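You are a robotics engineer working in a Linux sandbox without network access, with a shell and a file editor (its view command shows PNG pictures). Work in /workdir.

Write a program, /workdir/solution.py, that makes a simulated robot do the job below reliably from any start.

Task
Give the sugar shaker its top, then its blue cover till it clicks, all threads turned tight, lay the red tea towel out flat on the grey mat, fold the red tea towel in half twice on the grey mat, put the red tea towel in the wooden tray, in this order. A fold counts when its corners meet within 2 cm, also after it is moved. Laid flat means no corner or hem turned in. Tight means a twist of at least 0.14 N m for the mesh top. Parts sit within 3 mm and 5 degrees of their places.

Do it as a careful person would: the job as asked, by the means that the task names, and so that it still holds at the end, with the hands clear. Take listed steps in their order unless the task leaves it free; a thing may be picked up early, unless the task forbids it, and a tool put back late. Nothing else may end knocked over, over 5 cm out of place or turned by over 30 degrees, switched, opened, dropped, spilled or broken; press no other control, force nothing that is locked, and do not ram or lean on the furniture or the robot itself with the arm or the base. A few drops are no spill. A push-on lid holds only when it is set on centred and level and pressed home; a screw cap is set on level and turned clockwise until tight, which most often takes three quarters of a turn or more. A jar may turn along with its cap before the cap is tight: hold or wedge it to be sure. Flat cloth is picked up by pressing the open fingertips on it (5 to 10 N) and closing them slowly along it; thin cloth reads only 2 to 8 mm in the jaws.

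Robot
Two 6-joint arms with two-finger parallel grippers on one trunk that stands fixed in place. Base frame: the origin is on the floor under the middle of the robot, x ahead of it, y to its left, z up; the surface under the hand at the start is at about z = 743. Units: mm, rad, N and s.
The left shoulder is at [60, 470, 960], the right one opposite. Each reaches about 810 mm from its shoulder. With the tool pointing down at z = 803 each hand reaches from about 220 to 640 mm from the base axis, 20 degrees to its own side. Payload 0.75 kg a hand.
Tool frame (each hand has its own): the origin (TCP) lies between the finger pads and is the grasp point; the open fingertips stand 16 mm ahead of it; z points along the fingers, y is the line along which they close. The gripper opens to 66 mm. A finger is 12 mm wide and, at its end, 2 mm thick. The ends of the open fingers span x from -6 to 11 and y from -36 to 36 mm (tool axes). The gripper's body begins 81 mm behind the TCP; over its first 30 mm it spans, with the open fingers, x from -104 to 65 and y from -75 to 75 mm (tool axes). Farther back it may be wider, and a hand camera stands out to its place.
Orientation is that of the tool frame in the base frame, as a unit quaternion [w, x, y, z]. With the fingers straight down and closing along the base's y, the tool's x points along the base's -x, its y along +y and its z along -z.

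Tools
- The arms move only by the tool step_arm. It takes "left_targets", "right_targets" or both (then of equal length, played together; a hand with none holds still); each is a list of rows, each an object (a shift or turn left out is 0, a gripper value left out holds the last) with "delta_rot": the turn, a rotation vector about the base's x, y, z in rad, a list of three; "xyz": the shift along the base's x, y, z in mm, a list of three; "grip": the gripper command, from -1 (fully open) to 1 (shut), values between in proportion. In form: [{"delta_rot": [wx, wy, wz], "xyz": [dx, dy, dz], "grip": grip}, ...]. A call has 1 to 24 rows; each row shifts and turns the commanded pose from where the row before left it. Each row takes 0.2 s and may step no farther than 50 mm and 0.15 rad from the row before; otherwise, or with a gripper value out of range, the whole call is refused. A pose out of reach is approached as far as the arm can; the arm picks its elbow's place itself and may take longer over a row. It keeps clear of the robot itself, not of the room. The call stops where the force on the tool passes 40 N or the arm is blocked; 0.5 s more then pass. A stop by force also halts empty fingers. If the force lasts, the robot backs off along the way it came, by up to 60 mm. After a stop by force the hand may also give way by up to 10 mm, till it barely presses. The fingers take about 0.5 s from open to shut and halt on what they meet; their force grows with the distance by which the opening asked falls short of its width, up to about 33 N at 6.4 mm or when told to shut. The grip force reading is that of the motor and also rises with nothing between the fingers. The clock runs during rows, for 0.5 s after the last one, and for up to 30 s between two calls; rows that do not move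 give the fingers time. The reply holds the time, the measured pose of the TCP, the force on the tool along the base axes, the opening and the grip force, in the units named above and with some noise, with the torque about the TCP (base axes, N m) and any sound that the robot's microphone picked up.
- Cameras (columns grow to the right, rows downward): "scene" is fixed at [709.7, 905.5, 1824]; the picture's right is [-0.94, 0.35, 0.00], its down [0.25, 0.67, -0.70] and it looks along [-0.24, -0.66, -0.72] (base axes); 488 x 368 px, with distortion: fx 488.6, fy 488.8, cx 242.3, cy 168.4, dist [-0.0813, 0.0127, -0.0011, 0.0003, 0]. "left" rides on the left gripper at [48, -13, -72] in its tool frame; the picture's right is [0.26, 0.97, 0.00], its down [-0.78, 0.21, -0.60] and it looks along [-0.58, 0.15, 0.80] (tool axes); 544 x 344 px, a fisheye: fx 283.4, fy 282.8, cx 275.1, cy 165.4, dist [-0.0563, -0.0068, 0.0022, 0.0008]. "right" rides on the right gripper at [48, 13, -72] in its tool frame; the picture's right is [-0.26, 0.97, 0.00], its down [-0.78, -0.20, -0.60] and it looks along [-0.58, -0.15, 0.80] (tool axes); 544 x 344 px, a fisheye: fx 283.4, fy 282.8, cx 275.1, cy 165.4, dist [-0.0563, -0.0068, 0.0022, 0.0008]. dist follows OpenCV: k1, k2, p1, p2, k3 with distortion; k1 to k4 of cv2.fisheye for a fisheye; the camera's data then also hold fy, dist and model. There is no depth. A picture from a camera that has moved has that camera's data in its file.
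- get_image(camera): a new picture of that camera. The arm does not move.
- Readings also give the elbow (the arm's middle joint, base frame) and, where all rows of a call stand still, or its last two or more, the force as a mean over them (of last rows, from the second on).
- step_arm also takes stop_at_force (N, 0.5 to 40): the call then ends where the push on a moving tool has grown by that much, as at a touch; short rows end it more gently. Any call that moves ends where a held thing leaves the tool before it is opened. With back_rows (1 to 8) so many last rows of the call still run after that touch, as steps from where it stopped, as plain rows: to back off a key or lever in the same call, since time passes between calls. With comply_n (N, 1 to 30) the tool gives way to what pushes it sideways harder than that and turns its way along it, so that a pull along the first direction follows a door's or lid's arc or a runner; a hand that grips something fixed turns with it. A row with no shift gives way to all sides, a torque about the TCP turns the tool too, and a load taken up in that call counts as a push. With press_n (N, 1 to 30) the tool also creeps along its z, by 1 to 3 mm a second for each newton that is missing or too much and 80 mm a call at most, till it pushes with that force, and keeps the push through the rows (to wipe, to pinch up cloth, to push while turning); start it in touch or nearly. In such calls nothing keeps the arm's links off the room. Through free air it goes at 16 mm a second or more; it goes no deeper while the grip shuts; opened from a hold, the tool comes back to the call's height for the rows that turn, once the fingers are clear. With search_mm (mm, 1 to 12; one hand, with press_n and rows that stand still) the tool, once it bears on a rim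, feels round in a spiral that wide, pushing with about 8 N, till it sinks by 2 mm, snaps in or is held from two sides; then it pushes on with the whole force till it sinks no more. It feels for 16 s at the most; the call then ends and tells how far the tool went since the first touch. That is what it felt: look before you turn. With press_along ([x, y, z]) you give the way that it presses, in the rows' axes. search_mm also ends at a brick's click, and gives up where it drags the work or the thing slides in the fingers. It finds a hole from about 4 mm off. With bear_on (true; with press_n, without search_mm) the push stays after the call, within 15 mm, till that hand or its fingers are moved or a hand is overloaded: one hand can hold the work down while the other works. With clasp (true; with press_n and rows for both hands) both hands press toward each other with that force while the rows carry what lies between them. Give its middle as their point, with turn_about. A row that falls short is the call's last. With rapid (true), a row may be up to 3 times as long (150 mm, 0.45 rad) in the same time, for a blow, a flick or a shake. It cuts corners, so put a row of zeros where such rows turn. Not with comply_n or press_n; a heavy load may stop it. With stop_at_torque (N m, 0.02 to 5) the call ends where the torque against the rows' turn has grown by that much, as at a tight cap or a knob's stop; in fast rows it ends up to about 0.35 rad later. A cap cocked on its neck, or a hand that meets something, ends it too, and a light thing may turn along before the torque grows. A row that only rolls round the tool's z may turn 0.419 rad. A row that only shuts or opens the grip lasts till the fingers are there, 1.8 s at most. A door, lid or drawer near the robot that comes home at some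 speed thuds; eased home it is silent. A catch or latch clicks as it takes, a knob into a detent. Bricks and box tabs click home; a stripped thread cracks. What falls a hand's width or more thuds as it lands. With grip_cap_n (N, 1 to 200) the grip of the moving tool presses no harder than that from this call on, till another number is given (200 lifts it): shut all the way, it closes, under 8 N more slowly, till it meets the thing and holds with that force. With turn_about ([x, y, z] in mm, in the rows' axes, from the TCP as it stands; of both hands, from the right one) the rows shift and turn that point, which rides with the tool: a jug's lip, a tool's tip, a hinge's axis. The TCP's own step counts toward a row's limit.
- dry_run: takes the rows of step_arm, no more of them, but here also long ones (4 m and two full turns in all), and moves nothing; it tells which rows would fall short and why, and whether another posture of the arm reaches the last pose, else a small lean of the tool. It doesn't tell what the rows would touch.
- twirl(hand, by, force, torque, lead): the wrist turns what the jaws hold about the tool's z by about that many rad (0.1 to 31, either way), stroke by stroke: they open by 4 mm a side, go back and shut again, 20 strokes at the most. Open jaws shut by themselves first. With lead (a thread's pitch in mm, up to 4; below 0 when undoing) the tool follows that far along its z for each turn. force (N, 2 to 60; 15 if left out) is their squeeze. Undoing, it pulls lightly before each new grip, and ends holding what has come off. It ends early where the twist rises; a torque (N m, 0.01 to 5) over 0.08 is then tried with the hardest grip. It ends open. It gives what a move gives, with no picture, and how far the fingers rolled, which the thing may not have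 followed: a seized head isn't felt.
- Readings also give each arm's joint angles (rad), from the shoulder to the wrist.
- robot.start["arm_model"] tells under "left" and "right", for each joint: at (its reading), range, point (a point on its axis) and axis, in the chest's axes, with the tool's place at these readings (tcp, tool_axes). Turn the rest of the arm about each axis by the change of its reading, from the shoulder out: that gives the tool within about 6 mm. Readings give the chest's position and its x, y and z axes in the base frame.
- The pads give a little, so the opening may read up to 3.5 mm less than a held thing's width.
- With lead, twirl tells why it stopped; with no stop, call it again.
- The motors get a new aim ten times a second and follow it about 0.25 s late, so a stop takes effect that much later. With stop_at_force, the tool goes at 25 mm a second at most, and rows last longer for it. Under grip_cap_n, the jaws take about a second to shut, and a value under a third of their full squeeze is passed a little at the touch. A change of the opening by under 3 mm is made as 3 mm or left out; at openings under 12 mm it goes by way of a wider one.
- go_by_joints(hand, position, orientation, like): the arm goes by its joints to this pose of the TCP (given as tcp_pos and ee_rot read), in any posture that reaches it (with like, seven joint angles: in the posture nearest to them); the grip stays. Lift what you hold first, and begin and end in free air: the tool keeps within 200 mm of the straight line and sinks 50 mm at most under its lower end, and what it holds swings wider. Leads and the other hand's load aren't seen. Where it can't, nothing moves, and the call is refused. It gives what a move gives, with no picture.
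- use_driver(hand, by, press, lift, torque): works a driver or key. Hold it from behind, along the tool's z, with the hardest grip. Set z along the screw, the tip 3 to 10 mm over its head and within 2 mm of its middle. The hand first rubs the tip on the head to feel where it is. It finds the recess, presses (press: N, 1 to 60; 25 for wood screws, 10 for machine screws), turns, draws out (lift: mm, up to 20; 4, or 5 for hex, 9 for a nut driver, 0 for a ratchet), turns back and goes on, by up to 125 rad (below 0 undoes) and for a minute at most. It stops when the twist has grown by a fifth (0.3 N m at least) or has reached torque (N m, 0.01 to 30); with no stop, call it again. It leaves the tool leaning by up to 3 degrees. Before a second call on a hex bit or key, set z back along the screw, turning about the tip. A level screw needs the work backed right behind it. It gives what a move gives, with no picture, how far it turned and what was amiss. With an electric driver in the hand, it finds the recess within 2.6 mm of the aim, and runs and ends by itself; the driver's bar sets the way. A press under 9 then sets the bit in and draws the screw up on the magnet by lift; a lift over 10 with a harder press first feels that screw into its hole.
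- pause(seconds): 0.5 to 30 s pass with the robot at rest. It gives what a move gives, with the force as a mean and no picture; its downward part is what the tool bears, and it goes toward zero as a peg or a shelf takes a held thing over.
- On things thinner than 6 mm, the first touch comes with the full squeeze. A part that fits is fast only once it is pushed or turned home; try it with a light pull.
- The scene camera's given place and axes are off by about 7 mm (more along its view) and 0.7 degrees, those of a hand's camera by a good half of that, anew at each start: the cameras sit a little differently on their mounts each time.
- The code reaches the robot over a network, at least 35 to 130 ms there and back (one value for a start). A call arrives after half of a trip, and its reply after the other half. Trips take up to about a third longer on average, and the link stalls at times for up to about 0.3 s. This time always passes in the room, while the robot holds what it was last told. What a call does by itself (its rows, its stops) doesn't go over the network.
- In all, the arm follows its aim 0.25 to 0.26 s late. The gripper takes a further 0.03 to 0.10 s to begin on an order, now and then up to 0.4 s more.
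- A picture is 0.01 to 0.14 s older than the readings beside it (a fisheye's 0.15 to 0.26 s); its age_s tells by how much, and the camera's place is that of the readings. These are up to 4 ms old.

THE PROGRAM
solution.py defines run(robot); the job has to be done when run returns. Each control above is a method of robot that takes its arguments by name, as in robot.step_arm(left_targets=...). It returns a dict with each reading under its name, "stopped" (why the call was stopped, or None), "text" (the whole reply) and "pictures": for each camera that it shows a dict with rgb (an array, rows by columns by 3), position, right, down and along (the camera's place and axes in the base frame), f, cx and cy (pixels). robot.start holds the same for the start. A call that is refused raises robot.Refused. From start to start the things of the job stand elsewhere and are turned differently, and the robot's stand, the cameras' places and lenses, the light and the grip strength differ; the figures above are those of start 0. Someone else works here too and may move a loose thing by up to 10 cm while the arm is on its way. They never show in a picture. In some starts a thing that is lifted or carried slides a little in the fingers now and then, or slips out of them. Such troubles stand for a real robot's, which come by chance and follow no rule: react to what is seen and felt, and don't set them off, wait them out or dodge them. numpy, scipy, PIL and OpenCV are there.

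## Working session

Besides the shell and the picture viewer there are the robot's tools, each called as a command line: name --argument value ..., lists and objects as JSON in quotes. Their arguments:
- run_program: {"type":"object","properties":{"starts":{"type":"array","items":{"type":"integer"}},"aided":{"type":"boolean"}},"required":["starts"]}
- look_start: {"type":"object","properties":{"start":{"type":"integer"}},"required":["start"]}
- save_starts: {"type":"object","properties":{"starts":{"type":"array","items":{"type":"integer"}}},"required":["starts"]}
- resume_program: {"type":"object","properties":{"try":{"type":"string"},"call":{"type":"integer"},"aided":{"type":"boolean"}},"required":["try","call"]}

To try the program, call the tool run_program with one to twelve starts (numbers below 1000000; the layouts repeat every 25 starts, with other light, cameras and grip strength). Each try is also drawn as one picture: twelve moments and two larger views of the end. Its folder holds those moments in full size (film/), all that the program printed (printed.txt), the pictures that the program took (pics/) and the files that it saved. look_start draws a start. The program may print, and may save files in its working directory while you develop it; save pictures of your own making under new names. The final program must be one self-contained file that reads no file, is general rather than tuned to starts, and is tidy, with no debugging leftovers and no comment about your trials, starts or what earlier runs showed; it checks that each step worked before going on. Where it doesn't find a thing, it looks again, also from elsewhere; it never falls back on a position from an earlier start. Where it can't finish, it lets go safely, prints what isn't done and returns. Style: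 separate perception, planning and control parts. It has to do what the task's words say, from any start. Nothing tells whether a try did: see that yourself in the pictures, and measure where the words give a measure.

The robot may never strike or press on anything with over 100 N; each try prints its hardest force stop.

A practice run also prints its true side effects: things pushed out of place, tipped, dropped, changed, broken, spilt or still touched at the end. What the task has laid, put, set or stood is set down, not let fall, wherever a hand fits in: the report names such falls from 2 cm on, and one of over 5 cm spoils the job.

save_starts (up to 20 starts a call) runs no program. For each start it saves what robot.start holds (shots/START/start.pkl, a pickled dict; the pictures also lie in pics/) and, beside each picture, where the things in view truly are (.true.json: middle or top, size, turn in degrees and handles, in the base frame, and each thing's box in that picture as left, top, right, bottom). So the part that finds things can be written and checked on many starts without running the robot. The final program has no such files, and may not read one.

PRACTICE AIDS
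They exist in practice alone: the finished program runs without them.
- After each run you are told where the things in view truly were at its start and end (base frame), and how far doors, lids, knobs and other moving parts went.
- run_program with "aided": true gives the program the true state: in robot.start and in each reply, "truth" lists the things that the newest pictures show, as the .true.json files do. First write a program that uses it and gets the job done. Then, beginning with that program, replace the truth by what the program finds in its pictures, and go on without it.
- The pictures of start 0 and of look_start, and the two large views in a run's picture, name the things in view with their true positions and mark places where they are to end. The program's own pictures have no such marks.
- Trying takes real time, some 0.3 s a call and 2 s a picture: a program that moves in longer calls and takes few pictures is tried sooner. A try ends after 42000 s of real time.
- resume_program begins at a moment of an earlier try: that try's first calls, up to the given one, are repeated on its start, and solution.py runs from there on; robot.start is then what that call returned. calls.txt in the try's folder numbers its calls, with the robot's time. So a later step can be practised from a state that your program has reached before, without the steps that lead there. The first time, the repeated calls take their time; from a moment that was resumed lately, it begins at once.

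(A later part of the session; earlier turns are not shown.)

```bash
cd /workdir; cat src/20_cloth_vision.py src/60_setup.py; cat dev/x7.py dev/hooks.py dev/harness.py dev/k11.py dev/build.sh
```

```text
# ======================================================================================
# Perception: the towel
# ======================================================================================

def redness(camera):
    """How far each pixel's hue lies toward the towel's red; about 0 for the table, the mat and the wood."""
    red, green, blue = np.log(cv2.GaussianBlur(camera.rgb, (0, 0), 0.7) + 10.0).transpose(2, 0, 1)
    hue = red + blue - 2 * green
    plain = (np.abs(hue) < 0.09) & (green > np.log(80.0))
    hue = hue - (np.median(hue[plain]) if plain.any() else 0.0)
    return np.where((red > green + 0.05) & (red > np.log(45.0)), hue, 0.0).astype(np.float32)


Corner = collections.namedtuple("Corner", "tip inward bluntness")


class ClothMap:
    """The towel's footprint; nearer cameras count far more."""

    STEP = 1.5

    def __init__(self, cameras, z=MAT_Z + 2):
        self.grid = Grid(TABLE_AREA, self.STEP)
        points = np.dstack([self.grid.xy, np.full(self.grid.xy.shape[:2], z)])
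        votes = np.zeros(points.shape[:2])
        for camera in cameras:
            pixels, nearness = camera.project(points), (200 / length(points - camera.position)) ** 6
            valid, hue = camera.sees(pixels), sample(redness(camera), pixels)
            red = cv2.morphologyEx((hue > 0.1).astype(np.uint8), cv2.MORPH_OPEN, disc(1)) & valid
            cloth = cv2.morphologyEx(red, cv2.MORPH_CLOSE, disc(7))
            votes += cv2.erode(valid.astype(np.uint8), disc(3)) * nearness * (2.0 * cloth - 1)
        contours = cv2.findContours((votes > 0).astype(np.uint8), cv2.RETR_EXTERNAL, cv2.CHAIN_APPROX_NONE)[0]
        if not contours:
            raise Failure("the red towel is not in sight")
        contour = max(contours, key=cv2.contourArea)
        self.mask = cv2.drawContours(np.zeros(votes.shape, np.uint8), [contour], 0, 1, -1)
        beside_bare = cv2.dilate((votes < 0).astype(np.uint8), disc(2))[contour[:, 0, 1], contour[:, 0, 0]] > 0
        self.outline = self.grid.place(contour[beside_bare, 0])
        self.area = self.mask.sum() * self.STEP ** 2
        self.depths = cv2.distanceTransform(self.mask, cv2.DIST_L2, 5) * self.STEP

    @property
    def centre(self):
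        return self.grid.xy[self.mask > 0].mean(0)

    def depth(self, points):
        """How far inside the footprint these points lie."""
        return sample(self.depths, self.grid.cell(points))

    def corner(self, near, inward, within=70.0):
        """The outline's tip near a point, the direction that halves it, and its gap to where its hems would meet."""
        close = self.outline[length(self.outline - near[:2]) < within]
        if len(close) < 20:
            raise Failure("a corner of the towel is not where it was expected")
        inward, bluntness = unit(inward[:2]), within
        for _ in range(3):
            reach = close @ inward
            tip = close[reach < reach.min() + 2].mean(0)
            offsets = self.outline - tip
            ring, side = np.abs(length(offsets) - 50) < 25, offsets @ [-inward[1], inward[0]]
            hems = [offsets[ring & (sign * side > 0)].astype(np.float32) for sign in (1, -1)]
            if min(map(len, hems)) < 10:
                break
            lines = np.array([cv2.fitLine(hem, cv2.DIST_HUBER, 0, 0.01, 0.01).reshape(2, 2) for hem in hems])
            along = lines[:, 0] * np.sign(np.sum(lines[:, 0] * lines[:, 1], 1))[:, None]
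            normals = along[:, ::-1] * [1, -1]
            meeting = np.linalg.lstsq(normals, np.sum(normals * lines[:, 1], 1), rcond=None)[0]
            inward, bluntness = unit(along.sum(0) + 0.01 * inward), length(offsets - meeting).min()
        return Corner(tip, inward, bluntness)

    def corners(self):
        """The four corners, by end (1 is far from the robot, -1 near) and by the hand on whose side they lie."""
        box = cv2.boxPoints(cv2.minAreaRect(self.grid.xy[self.mask > 0].astype(np.float32)))
        corners = {}
        for end, hand in itertools.product((1, -1), HANDS):
            index = np.argmax((box - box.mean(0)) @ [end / np.ptp(box[:, 0]), SIDE[hand] / np.ptp(box[:, 1])])
            sides = unit(box[[index - 1, index - 3]] - box[index])
            corners[end, hand] = self.corner(box[index], sides.sum(0), 90.0)
        return corners


def side_lengths(corners):
    """Of four corners: the lengths of the two sides that lead away from the robot, and of the two others."""
    return (np.array([length(corners[1, hand].tip - corners[-1, hand].tip) for hand in HANDS]),
            np.array([length(corners[end, "left"].tip - corners[end, "right"].tip) for end in (1, -1)]))


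def stripes_along(camera, start, end, inward):
    """The share of the pattern's contrast, in a band inside a hem, that stays the same along that hem."""
    shade, best = np.log(camera.rgb[..., 1] + 10), 0.0
    for slant in np.linspace(-12, 12, 7):
        line = np.linspace(start - slant * inward, end + slant * inward, 60)
        band = line[:, None] + np.arange(8.0, 66.0, 2.0)[:, None] * inward
        pixels = camera.project(np.dstack([band, np.full(band.shape[:2], MAT_Z + 5)]))
        values, valid = sample(shade, pixels), camera.sees(pixels)
        if valid.mean() > 0.5:
            values = (values - values[valid].mean()) * valid
            best = max(best, np.var(values.mean(0)) / (np.var(values) + 1e-9) / valid.mean())
    return best


def lowest_tip(camera, grip):
    """A guess at the lowest point of the towel that hangs from the grip and its width just above, or None."""
    step, across = 1.5, unit(np.cross(grip - camera.position, UP))
    drop, side = np.meshgrid(np.arange(0.0, grip[2] - MAT_Z, step), np.arange(-180.0, 180.0, step), indexing="ij")
    points = grip + side[..., None] * across - drop[..., None] * UP
    pixels = camera.project(points)
    valid = camera.sees(pixels)
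    red = cv2.morphologyEx((valid & (sample(redness(camera), pixels) > 0.1)).astype(np.uint8), cv2.MORPH_OPEN,
                           np.ones((3, 1), np.uint8))
    _, labels, stats, _ = cv2.connectedComponentsWithStats(cv2.morphologyEx(red, cv2.MORPH_CLOSE, disc(5)))
    towel = (labels > 0) & (stats[labels, cv2.CC_STAT_AREA] > 400)
    if not towel.any():
        return None
    rows, columns = np.nonzero(towel)
    row, column = rows.max(), int(np.median(columns[rows >= rows.max() - 1]))
    if row + 5 > len(valid) or not valid[row:row + 5, max(column - 4, 0):column + 5].all():
        return None
    _, parts = cv2.connectedComponents(towel[max(row - 17, 0):row + 1].astype(np.uint8))
    own = parts[-1][towel[row]][0]
    return points[row, column], step * np.sum(parts[0] == own)


def meeting_point(eyes, guesses):
    """The point nearest to the lines of sight from the eyes through the guesses, as low as the lowest line passes."""
    eyes, guesses = np.array(eyes), np.array(guesses)
    rays, distances = unit(guesses - eyes), length(guesses - eyes)
    weights = (np.eye(3) - 0.999 * rays[:, :, None] * rays[:, None]) / distances[:, None, None] ** 2
    point = np.linalg.solve(weights.sum(0), np.einsum("nij,nj->i", weights, guesses))
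    return at_height(point, np.min(eyes[:, 2] + rays[:, 2] * length(point - eyes)))


def sheet_heading(headings, widths):
    """The heading of an upright sheet that looks this wide along these headings."""
    candidates = np.radians(np.arange(0.0, 180.0, 3.0))
    shown = np.abs(np.sin(np.array(headings) - candidates[:, None]))
    return candidates[np.argmax(shown @ widths / length(shown))]


# ======================================================================================
# Perception: the tray
# ======================================================================================

def spot_tray(cameras, step):
    """The frame of the middle of the tray's floor, with x along its length, or None."""
    grid = Grid(TABLE_AREA, step)
    votes = np.zeros(grid.xy.shape[:2])
    for camera in cameras:
        colours, valid = grid.view(camera, TRAY_RIM_Z)
        red, green, blue = np.log((colours + 5) / table_white(camera)).transpose(2, 0, 1)
        wood = (green - blue > 0.15) & (red - green > 0.05) & (red - green < 1.5 * (green - blue)) & (red > -1.5)
        votes += valid * (2.0 * wood - 1)
    votes = np.clip(votes, -1, 1)
    x, y, angle, score = best_rectangle(grid, votes, -votes, TRAY_SIZE, 15.0, np.radians(np.arange(-44, 45, 2)))
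    return frame([x, y, TRAY_FLOOR_Z], turn(angle * UP)) if score > 0.4 else None

# ======================================================================================
# Planning: getting ready
# ======================================================================================

TRAVEL_Z = 960.0
CAMERA_LEAN = 0.64


def rest_pose(hand):
    return tool_pose([340.0, SIDE[hand] * 600.0, 1020.0], SIDE[hand] * 0.3)


def viewing_pose(rig, hand, eye, target, azimuth):
    """The tool pose that puts its camera at the eye, aimed at the target, with the fingers toward the azimuth."""
    along = unit(np.asarray(target, float) - eye)
    right = unit(np.cross(level_direction(azimuth), along))
    camera = frame(eye, np.array([right, np.cross(along, right), along]).T)
    return camera @ inverse(rig.calibration.seats[hand])


def facing(hand, tip, lean, inward=np.pi / 2):
    """A pose in which the hand points from its own side toward the other hand's."""
    return tip_pose(tip, tool_pose(np.zeros(3), -SIDE[hand] * inward, lean))


def nearest_hand(rig, point):
    return min(HANDS, key=lambda hand: rig.arms[hand].distance(point))


def overlooking(rig, hand, target, height, swing=0.0, ahead=0.3):
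    """A pose for a picture of a place on the table; the camera aims past it by a share of its height."""
    arm = rig.arms[hand]
    azimuth = arm.bearing(target) + swing
    target = at_height(target, MAT_Z)
    for setback in (0.35, 0.6, 0.9, 1.3):
        eye = target + height * (UP - setback * level_direction(azimuth))
        pose = viewing_pose(rig, hand, eye, target + ahead * height * level_direction(azimuth), azimuth)
        if arm.reaches(pose):
            break
    return pose


def look_down(rig, targets, height, swing=0.0, ahead=0.3):
    """Pictures from above of one place for each hand."""
    rig.move({hand: overlooking(rig, hand, target, height, swing, ahead) for hand, target in targets.items()},
             grip=OPEN, rest=3)
    return [rig.look(hand) for hand in targets]


def rise(rig, hands, z=TRAVEL_Z - 40):
    """Lifts hands to a height, drawing them back where the reach asks, and unwinds their wrists."""
    lifts = {}
    for hand in hands:
        arm = rig.arms[hand]
        lift = shifted(arm.pose, UP * max(z - arm.position[2], 0))
        while arm.chain.solve(lift, arm.joints)[1] > 0.5 and arm.distance(lift[:3, 3]) > 500:
            lift = shifted(lift, -15 * level_direction(arm.bearing(lift[:3, 3])))
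        lifts[hand] = lift
    if any(pose_gap(lifts[hand], rig.arms[hand].pose)[0] > 5 for hand in hands):
        rig.move(lifts, speed=200.0)
    for hand in hands:
        if abs(rig.arms[hand].joints[5]) > 1.6 and abs(rig.arms[hand].joints[3]) < 0.8:
            rig.roll(hand, -rig.arms[hand].joints[5])


def retire(rig, hands):
    """Lifts hands and takes them out to their sides, in the usual posture."""
    hands = [hand for hand in hands if pose_gap(rig.arms[hand].pose, rest_pose(hand))[0] > 25]
    if hands:
        rise(rig, hands)
        rig.move({hand: rest_pose(hand) for hand in hands}, speed=240.0)
    for hand in hands:
        if abs(rig.arms[hand].joints[3]) > 1.5 or pose_gap(rig.arms[hand].pose, rest_pose(hand))[1] > 0.3:
            rig.untangle(hand, rest_pose(hand))


def calibrate(rig):
    """Finds the mat and calibrates the arms and cameras on it."""
    calibration = rig.calibration
    retire(rig, HANDS)
    shots = [rig.shot("scene")]
    calibration.mat = find_mat([shots[0][1]])
    if calibration.mat is None:
        rig.move({hand: tool_pose([330.0, SIDE[hand] * 260.0, 1080.0], -SIDE[hand] * 1.1) for hand in HANDS}, rest=2)
        calibration.mat = find_mat([rig.shot(hand)[1] for hand in HANDS])
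    if calibration.mat is None:
        raise Failure("the grey mat was not found")
    centre = at_height(calibration.mat, MAT_Z)
    stations = [(0, 330, 330, 0.0), (-170, 290, 250, 0.5), (-220, 170, 330, 0.0), (-150, 170, 210, -0.5),
                (-70, 210, 320, -0.6), (-40, 240, 200, 0.0), (20, 300, 250, 0.4)]
    for x, y, z, twist in stations:
        goals = {}
        for hand in HANDS:
            eye = centre + [x, SIDE[hand] * (y + 20), z]
            target = centre + [0.2 * x, 0.2 * SIDE[hand] * y, 0]
            goals[hand] = viewing_pose(rig, hand, eye, target, heading(target - eye) + SIDE[hand] * twist)
        rig.move(goals, speed=240.0, rest=3)
        shots += [rig.shot(hand) for hand in HANDS]
    agreeing = np.array(calibration.fit(shots))
    if min(np.median(agreeing[1::2]), np.median(agreeing[2::2])) < 20:
        raise Failure("the hand cameras could not be calibrated on the mat")

def PACKET_INSET(): return (14.0, 24.0)[variant() // 4 % 2]
def ctext(c): return [(k.tip.round().astype(int).tolist(), round(float(k.bluntness))) for k in c.values()]
def truth_line():
    t = thing('red tea towel'); return f"TRUE {cs()} {sides()} top {t['top_z']} open {t['lies_open']} pairs {length(corners() - corners()[[1, 0, 3, 2]])[::2].round()} spread {spread4()}"
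_corners = ClothMap.corners
def _logged_corners(self):
    try: c = _corners(self)
    except Failure: note('>> SURVEY failed', truth_line()); raise
    note('>> SURVEY', int(self.area), ctext(c), [x.round().tolist() for x in side_lengths(c)], truth_line()); return c
ClothMap.corners = _logged_corners
hook('flaps', lambda r, cam, *a: f"{ {h: (c.tip.astype(int).tolist(), round(float(c.bluntness))) for h, c in r[0].items()} } { {h: round(float(v), 2) for h, v in r[1].items()} }")
hook('lay_diagonal', lambda r, rig, *a: (snap(rig, 'diagonal', 'scene'), truth_line())[1])
hook('take_strip_middle', lambda r, rig, *a: (snap(rig, 'ridge', 'right'), grips(rig, False) + truth_line())[1])
hook('find_tray', lambda r, rig: f"{r[:3, 3]} {np.degrees(heading(r[:3, 0])):.0f} true {to_cal(np.array(thing('wooden tray')['centre']))} {thing('wooden tray')['yaw']}")
def HANG_LEAN(): return (0.0, 0.7)[variant() // 2 % 2]
CORNER_OPENING = (44.0, 34.0)[variant() % 2]
_note = Rig.note
def _limited(self, reply):
    if STATE['t'] > LIMIT: raise KeyboardInterrupt('time')
    return _note(self, reply)
Rig.note = _limited
LIMIT = 470
def experiment(robot):
    rig = Rig(robot); calibrate(rig); save_cal(rig)
    c = spread_towel(rig); note('>> FLAT')
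    c = fold_lengthwise(rig, c); note('>> STRIP')
    c = fold_across(rig, c); note('>> PACKET')
    put_in_tray(rig, c); note('>> TRAY')
def corners():
    return to_cal(np.array(thing('red tea towel')['own_corners'], float))
def cs(): return corners().astype(int).tolist()
def hook(name, after=None):
    f = globals()[name]
    def g(*a, **k):
        try:
            r = f(*a, **k)
        except Failure as e:
            note('>> <', name, 'FAILED', e); raise
        note('>> <', name, after(r, *a) if after else '')
        return r
    globals()[name] = g
def grips(rig, look=True):
    if look and STATE['truth']: snap(rig, 'truth', 'scene')
    out = []
    for h, a in rig.arms.items():
        if a.opening < 30:
            d = length(corners() - a.tip) if STATE['truth'] else np.zeros(1)
            out.append(f"{h[0]}:w{a.opening} tip{a.tip.astype(int)} c{d.argmin()}@{d.min():.0f}")
    return ' '.join(out)
def run_number():
    import re
    return int(re.search(r'/(\d+)_[^/]*$', os.getcwd()).group(1))
def tell(rig, tag, *cams):
    snap(rig, tag, *(cams or ('scene',)))
    t = thing('red tea towel')
    note('>>', tag, cs(), 'top', t['top_z'], 'open', t['lies_open'], grips(rig, False))
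def named_corners():
    c = corners(); m = c.mean(0)
    return {(f, h): int(np.argmax((c - m)[:, 0] * (1 if f == 'far' else -1) + (c - m)[:, 1] * SIDE[h])) for f in ('far', 'near') for h in HANDS}
V = open('/workdir/dev/variant').read().split()
def spread4():
    c = corners(); return max(length(a - b) for a in c for b in c).round(1)
def pairs():
    c = corners(); return (c[0] - c[1]).round().tolist(), (c[3] - c[2]).round().tolist()
def sides():
    c = corners(); return length(c - np.roll(c, -1, 0)).round().astype(int).tolist()
def finger_pose(point, axes, opening):
    s = -np.sign(axes[2, 1]) or 1.0
    return frame(np.asarray(point, float) - axes[:3, :3] @ (TIP + [0, s * opening / 2, 0]), axes[:3, :3])
hook('pinch', lambda r, rig, poses, *a: f"aim {[carry(p, TIP).astype(int) for p in poses.values()]} lean {[round(float(np.arccos(-p[2,2])),2) for p in poses.values()]} {grips(rig)}")
hook('catch_lowest_corner', lambda r, rig, *a: f"span {r:.0f} {grips(rig)}")

# ---------------------------------------------------------------- development harness
import pickle, time, traceback, os, sys
np.set_printoptions(precision=1, suppress=True, linewidth=200)
LOOKS = []
LOGF = open('log.txt', 'w')
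STATE = {'truth': None, 'calls': 0, 't': 0.0}
def print(*a): note('>> PRINT', *a)
def note(*a):
    LOGF.write(' '.join(map(str, (f"[{STATE['calls']} {STATE['t']:.0f}s]", *a))) + '\n'); LOGF.flush()
def thing(name):
    return [t for t in STATE['truth'] if t['name'] == name][0]
def brief():
    out = []
    for t in STATE['truth'] or []:
        if t['name'] == 'red tea towel':
            out.append(f"towel own {np.array(t['own_corners']).astype(int).tolist()} top {t['top_z']} open {t['lies_open']}")
        elif t['name'] in ('shaker can', 'mesh top', 'blue cover'):
            out.append(f"{t['name'].split()[1]} {np.array(t['centre']).astype(int).tolist()} y{t['yaw']:.0f} t{t['tilt']}")
    return ' | '.join(out)
class Spy:
    def __init__(self, robot):
        self._r = robot; self.start = robot.start; self.Refused = robot.Refused
        STATE['truth'] = robot.start.get('truth')
    def __getattr__(self, name):
        f = getattr(self._r, name)
        def call(**kw):
            t0 = time.time()
            r = f(**kw)
            STATE['calls'] += 1; STATE['t'] = r.get('time_s', STATE['t'])
            if r.get('truth'):
                old = {t['name']: t for t in STATE['truth'] or []}; old.update({t['name']: t for t in r['truth']}); STATE['truth'] = list(old.values())
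            if name != 'get_image':
                extra = [l for l in r['text'].split('\n') if not l.startswith(('time_s', 'left_', 'right_', 'chest', 'left joints', 'right joints'))]
                opts = {k: v for k, v in kw.items() if not k.endswith('targets')}
                hands = [h for h in HANDS if h + '_targets' in kw or kw.get('hand') == h or name == 'pause']
                note('   .', name, opts or '', [len(kw[k]) for k in kw if k.endswith('targets')], f'{time.time()-t0:.1f}s', *[f"{h[0]} p{r[h+'_tcp_pos']} F{r[h+'_wrist_force']} M{r[h+'_moment']} w{r[h+'_grip_width']} g{r[h+'_grasp_force']}" for h in hands if h+'_tcp_pos' in r], *extra, r['stopped'] and 'STOP:' + r['stopped'] or '')
            return r
        return call
def caller():
    f = sys._getframe(2)
    while f.f_code.co_name.startswith('<') or f.f_code.co_name in ('look_down', 'g'): f = f.f_back
    return f.f_code.co_name
_look = Rig.look
def _logged_look(self, name, **kw):
    c = _look(self, name, **kw)
    d = copy.copy(c).__dict__.copy(); d['rgb'] = c.rgb.astype(np.uint8); d['clear'] = c.clear > 0.5
    LOOKS.append(dict(name=name, cam=d, truth=STATE['truth'], call=STATE['calls'], tag=STATE.get('tag') or caller(), mat=self.calibration.mat.copy(),
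                      poses={h: a.pose for h, a in self.arms.items()}, opening={h: a.opening for h, a in self.arms.items()}))
    note('look', len(LOOKS) - 1, name, LOOKS[-1]['tag'], brief())
    return c
Rig.look = _logged_look
def snap(rig, tag, *names):
    STATE['tag'] = tag
    out = [rig.look(n) for n in names]
    STATE['tag'] = ''
    return out
def save_cal(rig):
    c = rig.calibration
    pickle.dump(dict(start={k: v for k, v in rig.robot.start.items() if k != 'pictures'} | {'pictures': {k: dict(v) for k, v in rig.robot.start['pictures'].items()}},
                     offsets=c.offsets, mounts=c.mounts, mat=c.mat), open('cal.pkl', 'wb'))
    note('cal', c.mat, c.offsets['left'] * 1000, c.offsets['right'] * 1000, c.mounts['left'][:3], c.mounts['right'][:3])
def resumed(robot, folder):
    d = pickle.load(open(f'/workdir/runs/{folder}/cal.pkl', 'rb'))
    robot.start = d['start']; rig = Rig(robot); c = rig.calibration
    c.offsets, c.mounts, c.mat = d['offsets'], d['mounts'], d['mat']
    rig.pause()
    for a in rig.arms.values():
        _, axes, points = a.chain.links(a.joints)
        a.lead = np.clip(-np.array([0.008, 0.0125, 0.009, 0, 0.02, 0]) * np.r_[np.cross(axes[:3], points[4] - points[:3]) @ a.force / 1000, axes[3:] @ a.moment], -0.025, 0.025)
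    save_cal(rig)
    return rig
def run(robot):
    try:
        experiment(Spy(robot))
    except BaseException as e:
        note(traceback.format_exc()); sys.stdout.write('EXC ' + repr(e)[:200] + '\n')
    finally:
        pickle.dump(LOOKS, open('looks.pkl', 'wb'))
def variant():
    import re
    return int(re.search(r'start(\d+)', os.getcwd()).group(1))
RIG = []
def to_cal(points):
    m = thing('grey mat'); true = frame(m['top'], turn(np.radians(m['yaw'] + 90) * UP))
    return carry(mat_frame(RIG[-1].calibration.mat) @ inverse(true), points)
_init = Rig.__init__
def _kept(self, robot): _init(self, robot); RIG.append(self)
Rig.__init__ = _kept
from k4 import *
lib.slide_fingers=lambda *a,**k:None
Rig.roll=lambda *a,**k:None
def flook(self,name,**k): return types.SimpleNamespace(position=(self.arms[name].pose@self.calibration.seats[name])[:3,3])
Rig.look=flook
for holder,roll,drop in (('left',0.,300.),('left',0.,220.),('right',3.,470.),('left',3.,470.)):
  for off in ((50,50),(-50,-50),(60,-40)):
    for sheet in (0.,0.6,1.0,1.6,2.0,2.4,2.8):
      lib.lowest_tip=lambda cam,g:(np.array([390.+off[0],off[1],1310-drop]),20.); lib.sheet_heading=lambda *a:sheet
      put(holder,hanging(holder,1.5,0)); 
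      if roll: put(holder,side_by_side(390,0,1100,300,0.3)[holder]); rig.move({holder:[half_hanging(holder,roll),hanging(holder,1.5,roll)]})
      c=other(holder); put(c,facing(c,[390,SIDE[c]*300,1080],0.6) if roll else rest_pose(c))
      try: catch_lowest_corner(rig,holder,roll,drop)
      except Failure as f: print(f)
  print('done',holder,drop)
for lean in (0,0.7):
 lib.HANG_LEAN=lambda:lean
 for mat in ([443,-60,0],[443,40,0],[493,-110,0]):
  rig.calibration.mat=np.array(mat,float); p=towel_place(rig)[:3,3]
  for keeper in HANDS:
    print(lean,mat,keeper)
    for h in HANDS: put(h,side_by_side(390,0,1100,440,0.3)[h]); arms[h].hold=CAUGHT
    lay_diagonal(rig,450.)
    h=other(keeper); k=arms[keeper].tip; apex=k+[205,SIDE[h]*320,0]
    rig.move(lifted(rig,[h],80)); rig.move({h:overlooking(rig,h,apex,200.)})
    pinch_corners(rig,1,{h:Corner(apex[:2],level_direction(-SIDE[h]*np.radians(169))[:2],0)})
    lay_by_hem(rig,1)
  for end in (1,-1):
    pinch_corners(rig,end,{h:Corner(p[:2]+[end*140,SIDE[h]*205],unit([-end,-SIDE[h]]),0) for h in HANDS}); lay_by_hem(rig,end)
#!/bin/bash
cd /workdir
if [ -z "$1" ]; then cat src/*.py > solution.py; else cat src/[0-8]*.py dev/harness.py $(for n in "$@"; do echo dev/$n.py; done) > solution.py; fi
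python3 dev/names.py && date
```

```bash
cd /workdir; cat src/65_shaker.py
```

```text
# ======================================================================================
# Planning: finding and moving the shaker's parts
# ======================================================================================

CARRY_HEIGHT = 30.0


def foot_at(rig, part, point):
    """The place of the part's foot when it stands at this point of the table or the mat."""
    local = carry(inverse(mat_frame(rig.calibration.mat)), at_height(point, 0))
    return at_height(point, part.level + (MAT_Z if np.all(np.abs(local[:2]) < MAT_SIZE / 2 + 10) else TABLE_Z))


def search_targets(rig, parts, hints):
    """Where to look for a part: the hints, what the scene camera suggests, then the rest of the table."""
    yield from hints
    retire(rig, HANDS)
    scene = rig.look("scene")
    for pair in zip(*(spot_part([scene], part, TABLE_AREA)[:2] for part in (TOP if parts[0] is CAN else parts[0], parts[0]))):
        yield from pair
    for x, y in itertools.product((660.0, 420.0), (-300.0, 300.0, -100.0, 100.0, -500.0, 500.0)):
        yield np.array([x, y, TABLE_Z])


def find_part(rig, parts, hints):
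    """Looks for one of the parts; gives which it is and the place of its foot."""
    searched = []
    for target in search_targets(rig, parts, hints):
        if any(length((target - done)[:2]) < 90 for done in searched):
            continue
        for _ in range(2):
            hand = nearest_hand(rig, target)
            if rig.arms[hand].distance(target) > 830:
                break
            searched.append(target)
            retire(rig, [other(hand)])
            rise(rig, [hand], 890.0)
            match = match_parts([look_down(rig, {hand: target}, 270.0, swing)[0] for swing in (-0.25, 0.25)], parts, target)
            if match is None:
                break
            part, target, sure = match
            if sure:
                return part, foot_at(rig, part, target)
    raise Failure(f"the {parts[0].name} was not found")


def measure_part(cameras, part, foot, spread=(4, 4, 1.5)):
    pose, score = fit_part(cameras, part, foot, spread)
    if score < GOOD_FIT:
        raise Failure(f"the {part.name} is not where it was")
    return pose


def grasp_pose(part, foot, axes):
    """The fingers on both sides of a part, their ends its grip depth below its top."""
    axes = axes[:3, :3]
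    pad, lowest = axes @ [min(5.0, 0.5 + 15 * abs(axes[2, 0])), 0.0, 9.0], (axes @ [10.0, 0.0, 15.5])[2]
    return frame(at_height(foot - pad, foot[2] + part.height - part.grip_depth - lowest), axes)


def holds_part(arm):
    return 50.0 < arm.opening < 58.0


def seat_in_hand(rig, hand, part, seat):
    """The place of a held part's foot in the tool's frame, measured anew, and its tilt."""
    if not holds_part(rig.arms[hand]):
        raise Failure(f"the {part.name} slipped out of the fingers")
    camera, tool = rig.look(hand, hide_arms=False), rig.arms[hand].pose
    pose = measure_part([camera], part, carry(tool, seat), (4, 4, 5, 0.04, 0.04))
    return carry(inverse(tool), pose[:3, 3]), np.arccos(pose[2, 2])


def close_on_part(rig, hand, part, foot, axes):
    """Centres the open fingers on the part between them and shuts them; gives its foot in the tool's frame."""
    arm = rig.arms[hand]
    foot = at_height(measure_part([rig.look(hand)], part, foot)[:3, 3], foot[2])
    if pose_gap(arm.pose, grasp_pose(part, foot, axes))[0] > 2.0:
        rig.settle({hand: grasp_pose(part, foot, axes)}, tolerance=2.0, speed=50.0)
    seat = carry(inverse(arm.pose), foot) * [1, 0, 1]
    rig.hold_still([hand], [SHUT, None])
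    if not holds_part(arm):
        raise Failure(f"the fingers missed the {part.name}")
    return seat


def grip_part(rig, hand, part, foot, axes, roll=0.0):
    """Takes hold of a part after close looks; gives the place of its foot in the tool's frame."""
    back = -axes[:3, 2]
    clear = part.grip_depth / back[2]
    rig.move({hand: shifted(grasp_pose(part, foot, axes), (clear + 70) * back)}, grip=OPEN, speed=240.0)
    if roll:
        rig.roll(hand, roll)
        axes = axes[:3, :3] @ turn(roll * UP)
    rig.move({hand: shifted(grasp_pose(part, foot, axes), (clear + 14) * back)}, speed=120.0, rest=3)
    foot = at_height(measure_part([rig.look(hand)], part, foot)[:3, 3], foot[2])
    pose = grasp_pose(part, foot, axes)
    rig.settle({hand: shifted(pose, (clear + 8) * back)}, speed=60.0)
    rig.move({hand: pose}, speed=60.0, rest=2)
    if pose_gap(rig.arms[hand].pose, pose)[0] > 7:
        raise Failure(f"the fingers did not get round the {part.name}")
    return close_on_part(rig, hand, part, foot, axes)


def holding(axes, seat, foot):
    """The pose with these axes that brings a held part's foot to a place."""
    return frame(foot - axes[:3, :3] @ seat, axes[:3, :3])


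def carry_part(rig, hand, part, route, **options):
    rig.move({hand: route}, **options)
    if not holds_part(rig.arms[hand]):
        raise Failure(f"the {part.name} slipped out of the fingers")


def release_part(rig, hand, part):
    arm = rig.arms[hand]
    rig.hold_still([hand], [OPEN])
    back = -arm.pose[:3, 2]
    rig.move({hand: shifted(arm.pose, (part.grip_depth / back[2] + 20) * back)}, speed=100.0, rest=2)


def set_down(rig, hand, part, seat, foot):
    axes = rig.arms[hand].pose
    rig.move({hand: holding(axes, seat, foot + 8 * UP)}, speed=80.0, rest=1)
    rig.move({hand: holding(axes, seat, foot - 1.5 * UP)}, speed=40.0, rest=2)
    release_part(rig, hand, part)


def carrying_route(rig, arm, part, foot, goal):
    """Three places, round what lies beside the mat, and the tool's axes at them, with the least lean that reaches them all."""
    near, far = sorted((foot, goal), key=lambda place: place[0])
    mat = rig.calibration.mat
    corner = np.array([min(far[0], mat[0] + 160), mat[1] + SIDE[arm.hand] * 205, max(near[2], far[2])])
    if (far[1] - corner[1]) * (near[1] - corner[1]) > 0:
        corner = (near + far) / 2
    for lean in np.arange(0.0, 1.15, 0.05):
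        ends = [arm.bearing(near) + SIDE[arm.hand] * 0.7 * (lean > 0.5), arm.bearing(far)]
        route = [(place, tool_pose(np.zeros(3), azimuth, lean))
                 for place, azimuth in zip((near, corner, far), np.linspace(*ends, 3))]
        if all(arm.reaches(shifted(grasp_pose(part, *station), z * UP)) for station in route for z in (0, 45)):
            return route if near is foot else route[::-1]
    raise Failure(f"the {part.name} is out of reach")


def move_part(rig, part, foot, goal):
    """Carries a part low over the table and sets it down."""
    hand = nearest_hand(rig, max((foot, goal), key=lambda place: abs(place[1])))
    arm = rig.arms[hand]
    retire(rig, [other(hand)])
    rise(rig, [hand], 890.0)
    first, *route = carrying_route(rig, arm, part, foot, goal)
    seat = grip_part(rig, hand, part, *first)
    carry_part(rig, hand, part, shifted(arm.pose, CARRY_HEIGHT * UP), speed=100.0)
    carry_part(rig, hand, part, [holding(axes, seat, place + CARRY_HEIGHT * UP) for place, axes in route], speed=150.0, rest=3)
    set_down(rig, hand, part, seat_in_hand(rig, hand, part, seat)[0], goal)


def put_back(rig):
    """Lowers what a hand still holds onto whatever is under it, lets go and lifts the hands."""
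    for arm in sorted(rig.arms.values(), key=lambda arm: (holds_part(arm), -arm.pose[2, 2])):
        if holds_part(arm) and not holds_part(rig.arms[other(arm.hand)]):
            for _ in range(3):
                before = arm.position[2]
                rig.hold_still([arm.hand], [None] * 12, press_n=5.0, press_along=[0.0, 0.0, -1.0])
                if before - arm.position[2] < 4:
                    break
            rig.move({arm.hand: arm.pose})
        if arm.opening < FULL_OPENING - 3:
            rig.hold_still([arm.hand], [OPEN])
        if arm.position[2] < 890:
            rig.move({arm.hand: shifted(arm.pose, -60 * arm.pose[:3, 2])}, speed=100.0)
    rise(rig, HANDS, 900.0)


def persist(rig, step, tries, recover=put_back):
    """Runs a step until it works; the step is told how many tries have failed."""
    for count in range(tries):
        try:
            return step(count)
        except Failure as failure:
            print("Setback:", failure)
            recover(rig)
            if count == tries - 1:
                raise


def fetch_part(rig, parts, goal, hints=()):
    """Finds one of the parts and stands it at the goal; gives which it is, its foot and where it was found."""
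    found, hints = [], list(hints)

    def step(count):
        if count:
            hints[:0] = [arm.position for arm in rig.arms.values() if abs(arm.position[1]) < 560] + found[-1:]
        part, foot = find_part(rig, parts, hints)
        found.append(foot)
        if length((foot - goal)[:2]) > 12:
            move_part(rig, part, foot, foot_at(rig, part, goal))
            foot = foot_at(rig, part, goal)
        return part, foot, found[0]

    return persist(rig, step, 4)


# ======================================================================================
# Planning: assembling the shaker
# ======================================================================================

WOUND_BACK = -2.75
TIGHT_TORQUE = 0.3
SCREWING_LIFT = 48.0
DRIFT_PER_NEWTON = 0.38


def work_place(rig):
    """A place on the mat that both hands reach from straight above."""
    return np.array([rig.calibration.mat[0] - MAT_SIZE[0] / 2 + 55, 0.0, MAT_Z])


def staging_place(rig, hand):
    mat = rig.calibration.mat
    return np.array([work_place(rig)[0] + 50, np.clip(SIDE[hand] * 150, mat[1] - 195, mat[1] + 195), MAT_Z])


def upright(arm, point):
    return tool_pose(np.zeros(3), arm.bearing(point))


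def return_part(rig, hand, part, seat, foot):
    """Takes a part that is held over the shaker back to where it stood."""
    arm = rig.arms[hand]
    if holds_part(arm):
        high = MAT_Z + COVER_ON_TOP.level + 40
        rig.move({hand: [holding(arm.pose, seat, at_height(place, high)) for place in (carry(arm.pose, seat), foot)]
                  + [holding(arm.pose, seat, foot + CARRY_HEIGHT * UP)]}, speed=150.0)


def set_on(rig, hand, part, foot, base, base_foot, roll=0.0):
    """Takes a part from straight above and sets it centred on the base part; gives its foot in the tool's frame."""
    arm = rig.arms[hand]
    seat = grip_part(rig, hand, part, foot, upright(arm, foot), roll)
    axes, mouth = arm.pose, base_foot + base.height * UP
    sideways = axes[:3, 1] * np.sign(axes[:3, 1] @ (foot - mouth))
    try:
        carry_part(rig, hand, part, holding(axes, seat, at_height(foot, mouth[2] + 30)), speed=150.0)
        cameras = []
        for side in (1, -1):
            carry_part(rig, hand, part, holding(axes, seat, mouth + 35 * UP + 68 * side * sideways - 8 * axes[:3, 0]),
                       speed=150.0, rest=3)
            cameras.append(rig.look(hand))
            cameras[-1].mask(carry(arm.pose, seat) + [32 * level_direction(angle) + z * UP for angle in np.arange(0, 6.2, 0.4)
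                                                      for z in (-3, part.height + 3)])
        mouth = measure_part(cameras, base, base_foot, (8, 8, 1.5))[:3, 3] + base.height * UP
        carry_part(rig, hand, part, holding(axes, seat, mouth + 25 * UP), speed=120.0, rest=3)
        seat, tilt = seat_in_hand(rig, hand, part, seat)
        if tilt > 0.14 or length(seat[:2]) > 5:
            raise Failure(f"the {part.name} slid in the fingers")
    except Failure:
        return_part(rig, hand, part, seat, foot)
        raise
    rig.settle({hand: holding(axes, seat, mouth + 8 * UP)}, tolerance=1.0, speed=60.0)
    rig.move({hand: holding(axes, seat, mouth - 4 * UP)}, speed=30.0)
    return seat


def steady_can(rig, helper, axis):
    """Takes the lifted can from the side; gives the poses by which the hand can leave again."""
    grip = frame(at_height(axis, MAT_Z + SCREWING_LIFT + 36), facing(helper, np.zeros(3), 1.5)[:3, :3])
    grip = shifted(grip, -4 * grip[:3, 2])
    ready = shifted(grip, -85 * grip[:3, 2])
    away = shifted(ready, [0, SIDE[helper] * 60, 110])
    rig.move({helper: [away, ready]}, grip=OPEN, speed=240.0)
    rig.settle({helper: shifted(grip, -50 * grip[:3, 2])}, tolerance=2.0, speed=100.0)
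    rig.move({helper: grip}, speed=80.0)
    rig.hold_still([helper], [SHUT, None])
    return [ready, away]


def screwing_stroke(rig, hand, seat):
    """Takes a new hold of the top and turns it; gives its foot in the tool's frame and whether it is tight."""
    arm = rig.arms[hand]
    foot, place = carry(arm.pose, seat), arm.position
    rig.hold_still([hand], [OPEN])
    rig.roll(hand, WOUND_BACK - arm.joints[5])
    rig.move({hand: frame(place, arm.pose[:3, :3])}, speed=50.0, rest=2)
    foot = measure_part([rig.look(hand, hide_arms=False)], TOP, foot, (3, 3, 5, 0.04, 0.04))[:3, 3]
    rig.settle({hand: grasp_pose(TOP, foot, upright(arm, foot)[:3, :3] @ turn(WOUND_BACK * UP))}, tolerance=2.0, speed=50.0)
    seat = carry(inverse(arm.pose), foot) * [1, 0, 1]
    rig.hold_still([hand], [SHUT, None])
    if not holds_part(arm):
        raise Failure("the fingers missed the mesh top")
    rig.roll(hand, -2 * WOUND_BACK, 0.15, stop_at_torque=TIGHT_TORQUE / 2)
    for _ in range(40):
        if arm.moment[2] > TIGHT_TORQUE or arm.joints[5] > -WOUND_BACK - 0.1:
            break
        rig.roll(hand, 0.03)
    return seat, arm.moment[2] > TIGHT_TORQUE


def screw_on_top(rig, base, foot, hints):
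    """Starts the top on the standing can, lifts both, and turns it tight while the other hand holds the can."""
    hand, helper = "right", "left"
    arm, staging = rig.arms[hand], staging_place(rig, hand)
    if base is CAN:
        seat = set_on(rig, hand, TOP, fetch_part(rig, [TOP], staging, hints)[1], CAN, foot, WOUND_BACK)
    else:
        retire(rig, [helper])
        seat = grip_part(rig, hand, TOP, foot, upright(arm, foot), WOUND_BACK)
    rig.hold_still([hand], [None] * 3, press_n=6.0)
    rig.roll(hand, -2 * WOUND_BACK, 0.25, press_n=6.0)
    carry_part(rig, hand, TOP, shifted(arm.pose, SCREWING_LIFT * UP), speed=80.0, rest=2)
    way_out = steady_can(rig, helper, carry(arm.pose, seat))
    caught, tight = holds_part(rig.arms[helper]), False
    for _ in range(3 * caught):
        seat, tight = screwing_stroke(rig, hand, seat)
        if tight:
            break
    rig.hold_still([helper], [OPEN])
    rig.move({helper: way_out})
    if not caught:
        return_part(rig, hand, TOP, seat, staging)
    if not tight:
        raise Failure("the mesh top did not screw tight")
    foot = foot_at(rig, TOP_ON_CAN, foot)
    set_down(rig, hand, TOP, seat_in_hand(rig, hand, TOP, seat)[0], foot)
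    pose = measure_part([rig.look(hand)], TOP, foot, (4, 4, 5, 0.04, 0.04))
    if pose[2, 3] > foot[2] + 4.5:
        raise Failure("the mesh top does not sit down on the can")
    return foot_at(rig, TOP_ON_CAN, pose[:3, 3])


def press_till_click(rig, hand, foot):
    """Presses the cover's middle with two fingertips, harder and harder, till it is heard to click."""
    arm, face = rig.arms[hand], foot + COVER.height * UP
    axes, outward = upright(arm, face), level_direction(arm.bearing(face))
    rig.settle({hand: tip_pose(face + 12 * UP, axes)}, grip=grip_for(30.0), speed=80.0)
    rig.move({hand: tip_pose(face - UP, axes)}, speed=40.0)
    for force in (10.0, 15.0, 20.0, 25.0, 30.0):
        rows = [{"xyz": (-DRIFT_PER_NEWTON * 5.0 / 2 * outward).tolist()}] * 2 + [{"xyz": [0.0, 0.0, 0.0]}] * 3
        rig.send({hand: rows}, press_n=force)
        if rig.sounds:
            break
    rig.move({hand: arm.pose})
    rig.move({hand: shifted(arm.pose, 25 * UP)}, speed=80.0)
    rig.hold_still([hand], [OPEN])


def click_on_cover(rig, base, foot):
    hand = "left"
    arm = rig.arms[hand]
    if base is TOP_ON_CAN:
        cover = fetch_part(rig, [COVER], staging_place(rig, hand))[1]
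        rig.sounds.clear()
        seat = set_on(rig, hand, COVER, cover, TOP, foot)
    else:
        retire(rig, [other(hand)])
        rig.sounds.clear()
        seat = grip_part(rig, hand, COVER._replace(grip_depth=22.0), foot, upright(arm, foot), 1.2)
    rig.hold_still([hand], [None] * 4, press_n=8.0)
    foot = foot_at(rig, COVER_ON_TOP, carry(arm.pose, seat))
    rig.move({hand: arm.pose})
    release_part(rig, hand, COVER)
    if not rig.sounds:
        foot = measure_part([rig.look(hand)], COVER, foot + UP, (4, 4, 5, 0.04, 0.04))[:3, 3]
        press_till_click(rig, hand, foot)
    if not rig.sounds:
        raise Failure("the blue cover did not click")
    return foot_at(rig, COVER_ON_TOP, foot)


def assemble_shaker(rig):
    """Assembles the shaker on the mat and stands it where its can was found."""
    place = work_place(rig)
    _, can, home = fetch_part(rig, [CAN], place)

    def shaker(parts, foot, count):
        """Its uppermost part and that part's foot; after a setback it is looked for and brought back."""
        return fetch_part(rig, parts, place, [place])[:2] if count else (parts[0], foot)

    try:
        top = persist(rig, lambda count: screw_on_top(rig, *shaker([CAN, TOP_ON_CAN], can, count),
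                                                      [staging_place(rig, "right")] * (count > 0) + [home]), 4)
        persist(rig, lambda count: click_on_cover(rig, *shaker([TOP_ON_CAN, COVER_ON_TOP], top, count)), 4)
    finally:
        fetch_part(rig, [COVER_ON_TOP, TOP_ON_CAN, CAN], home, [place])
```

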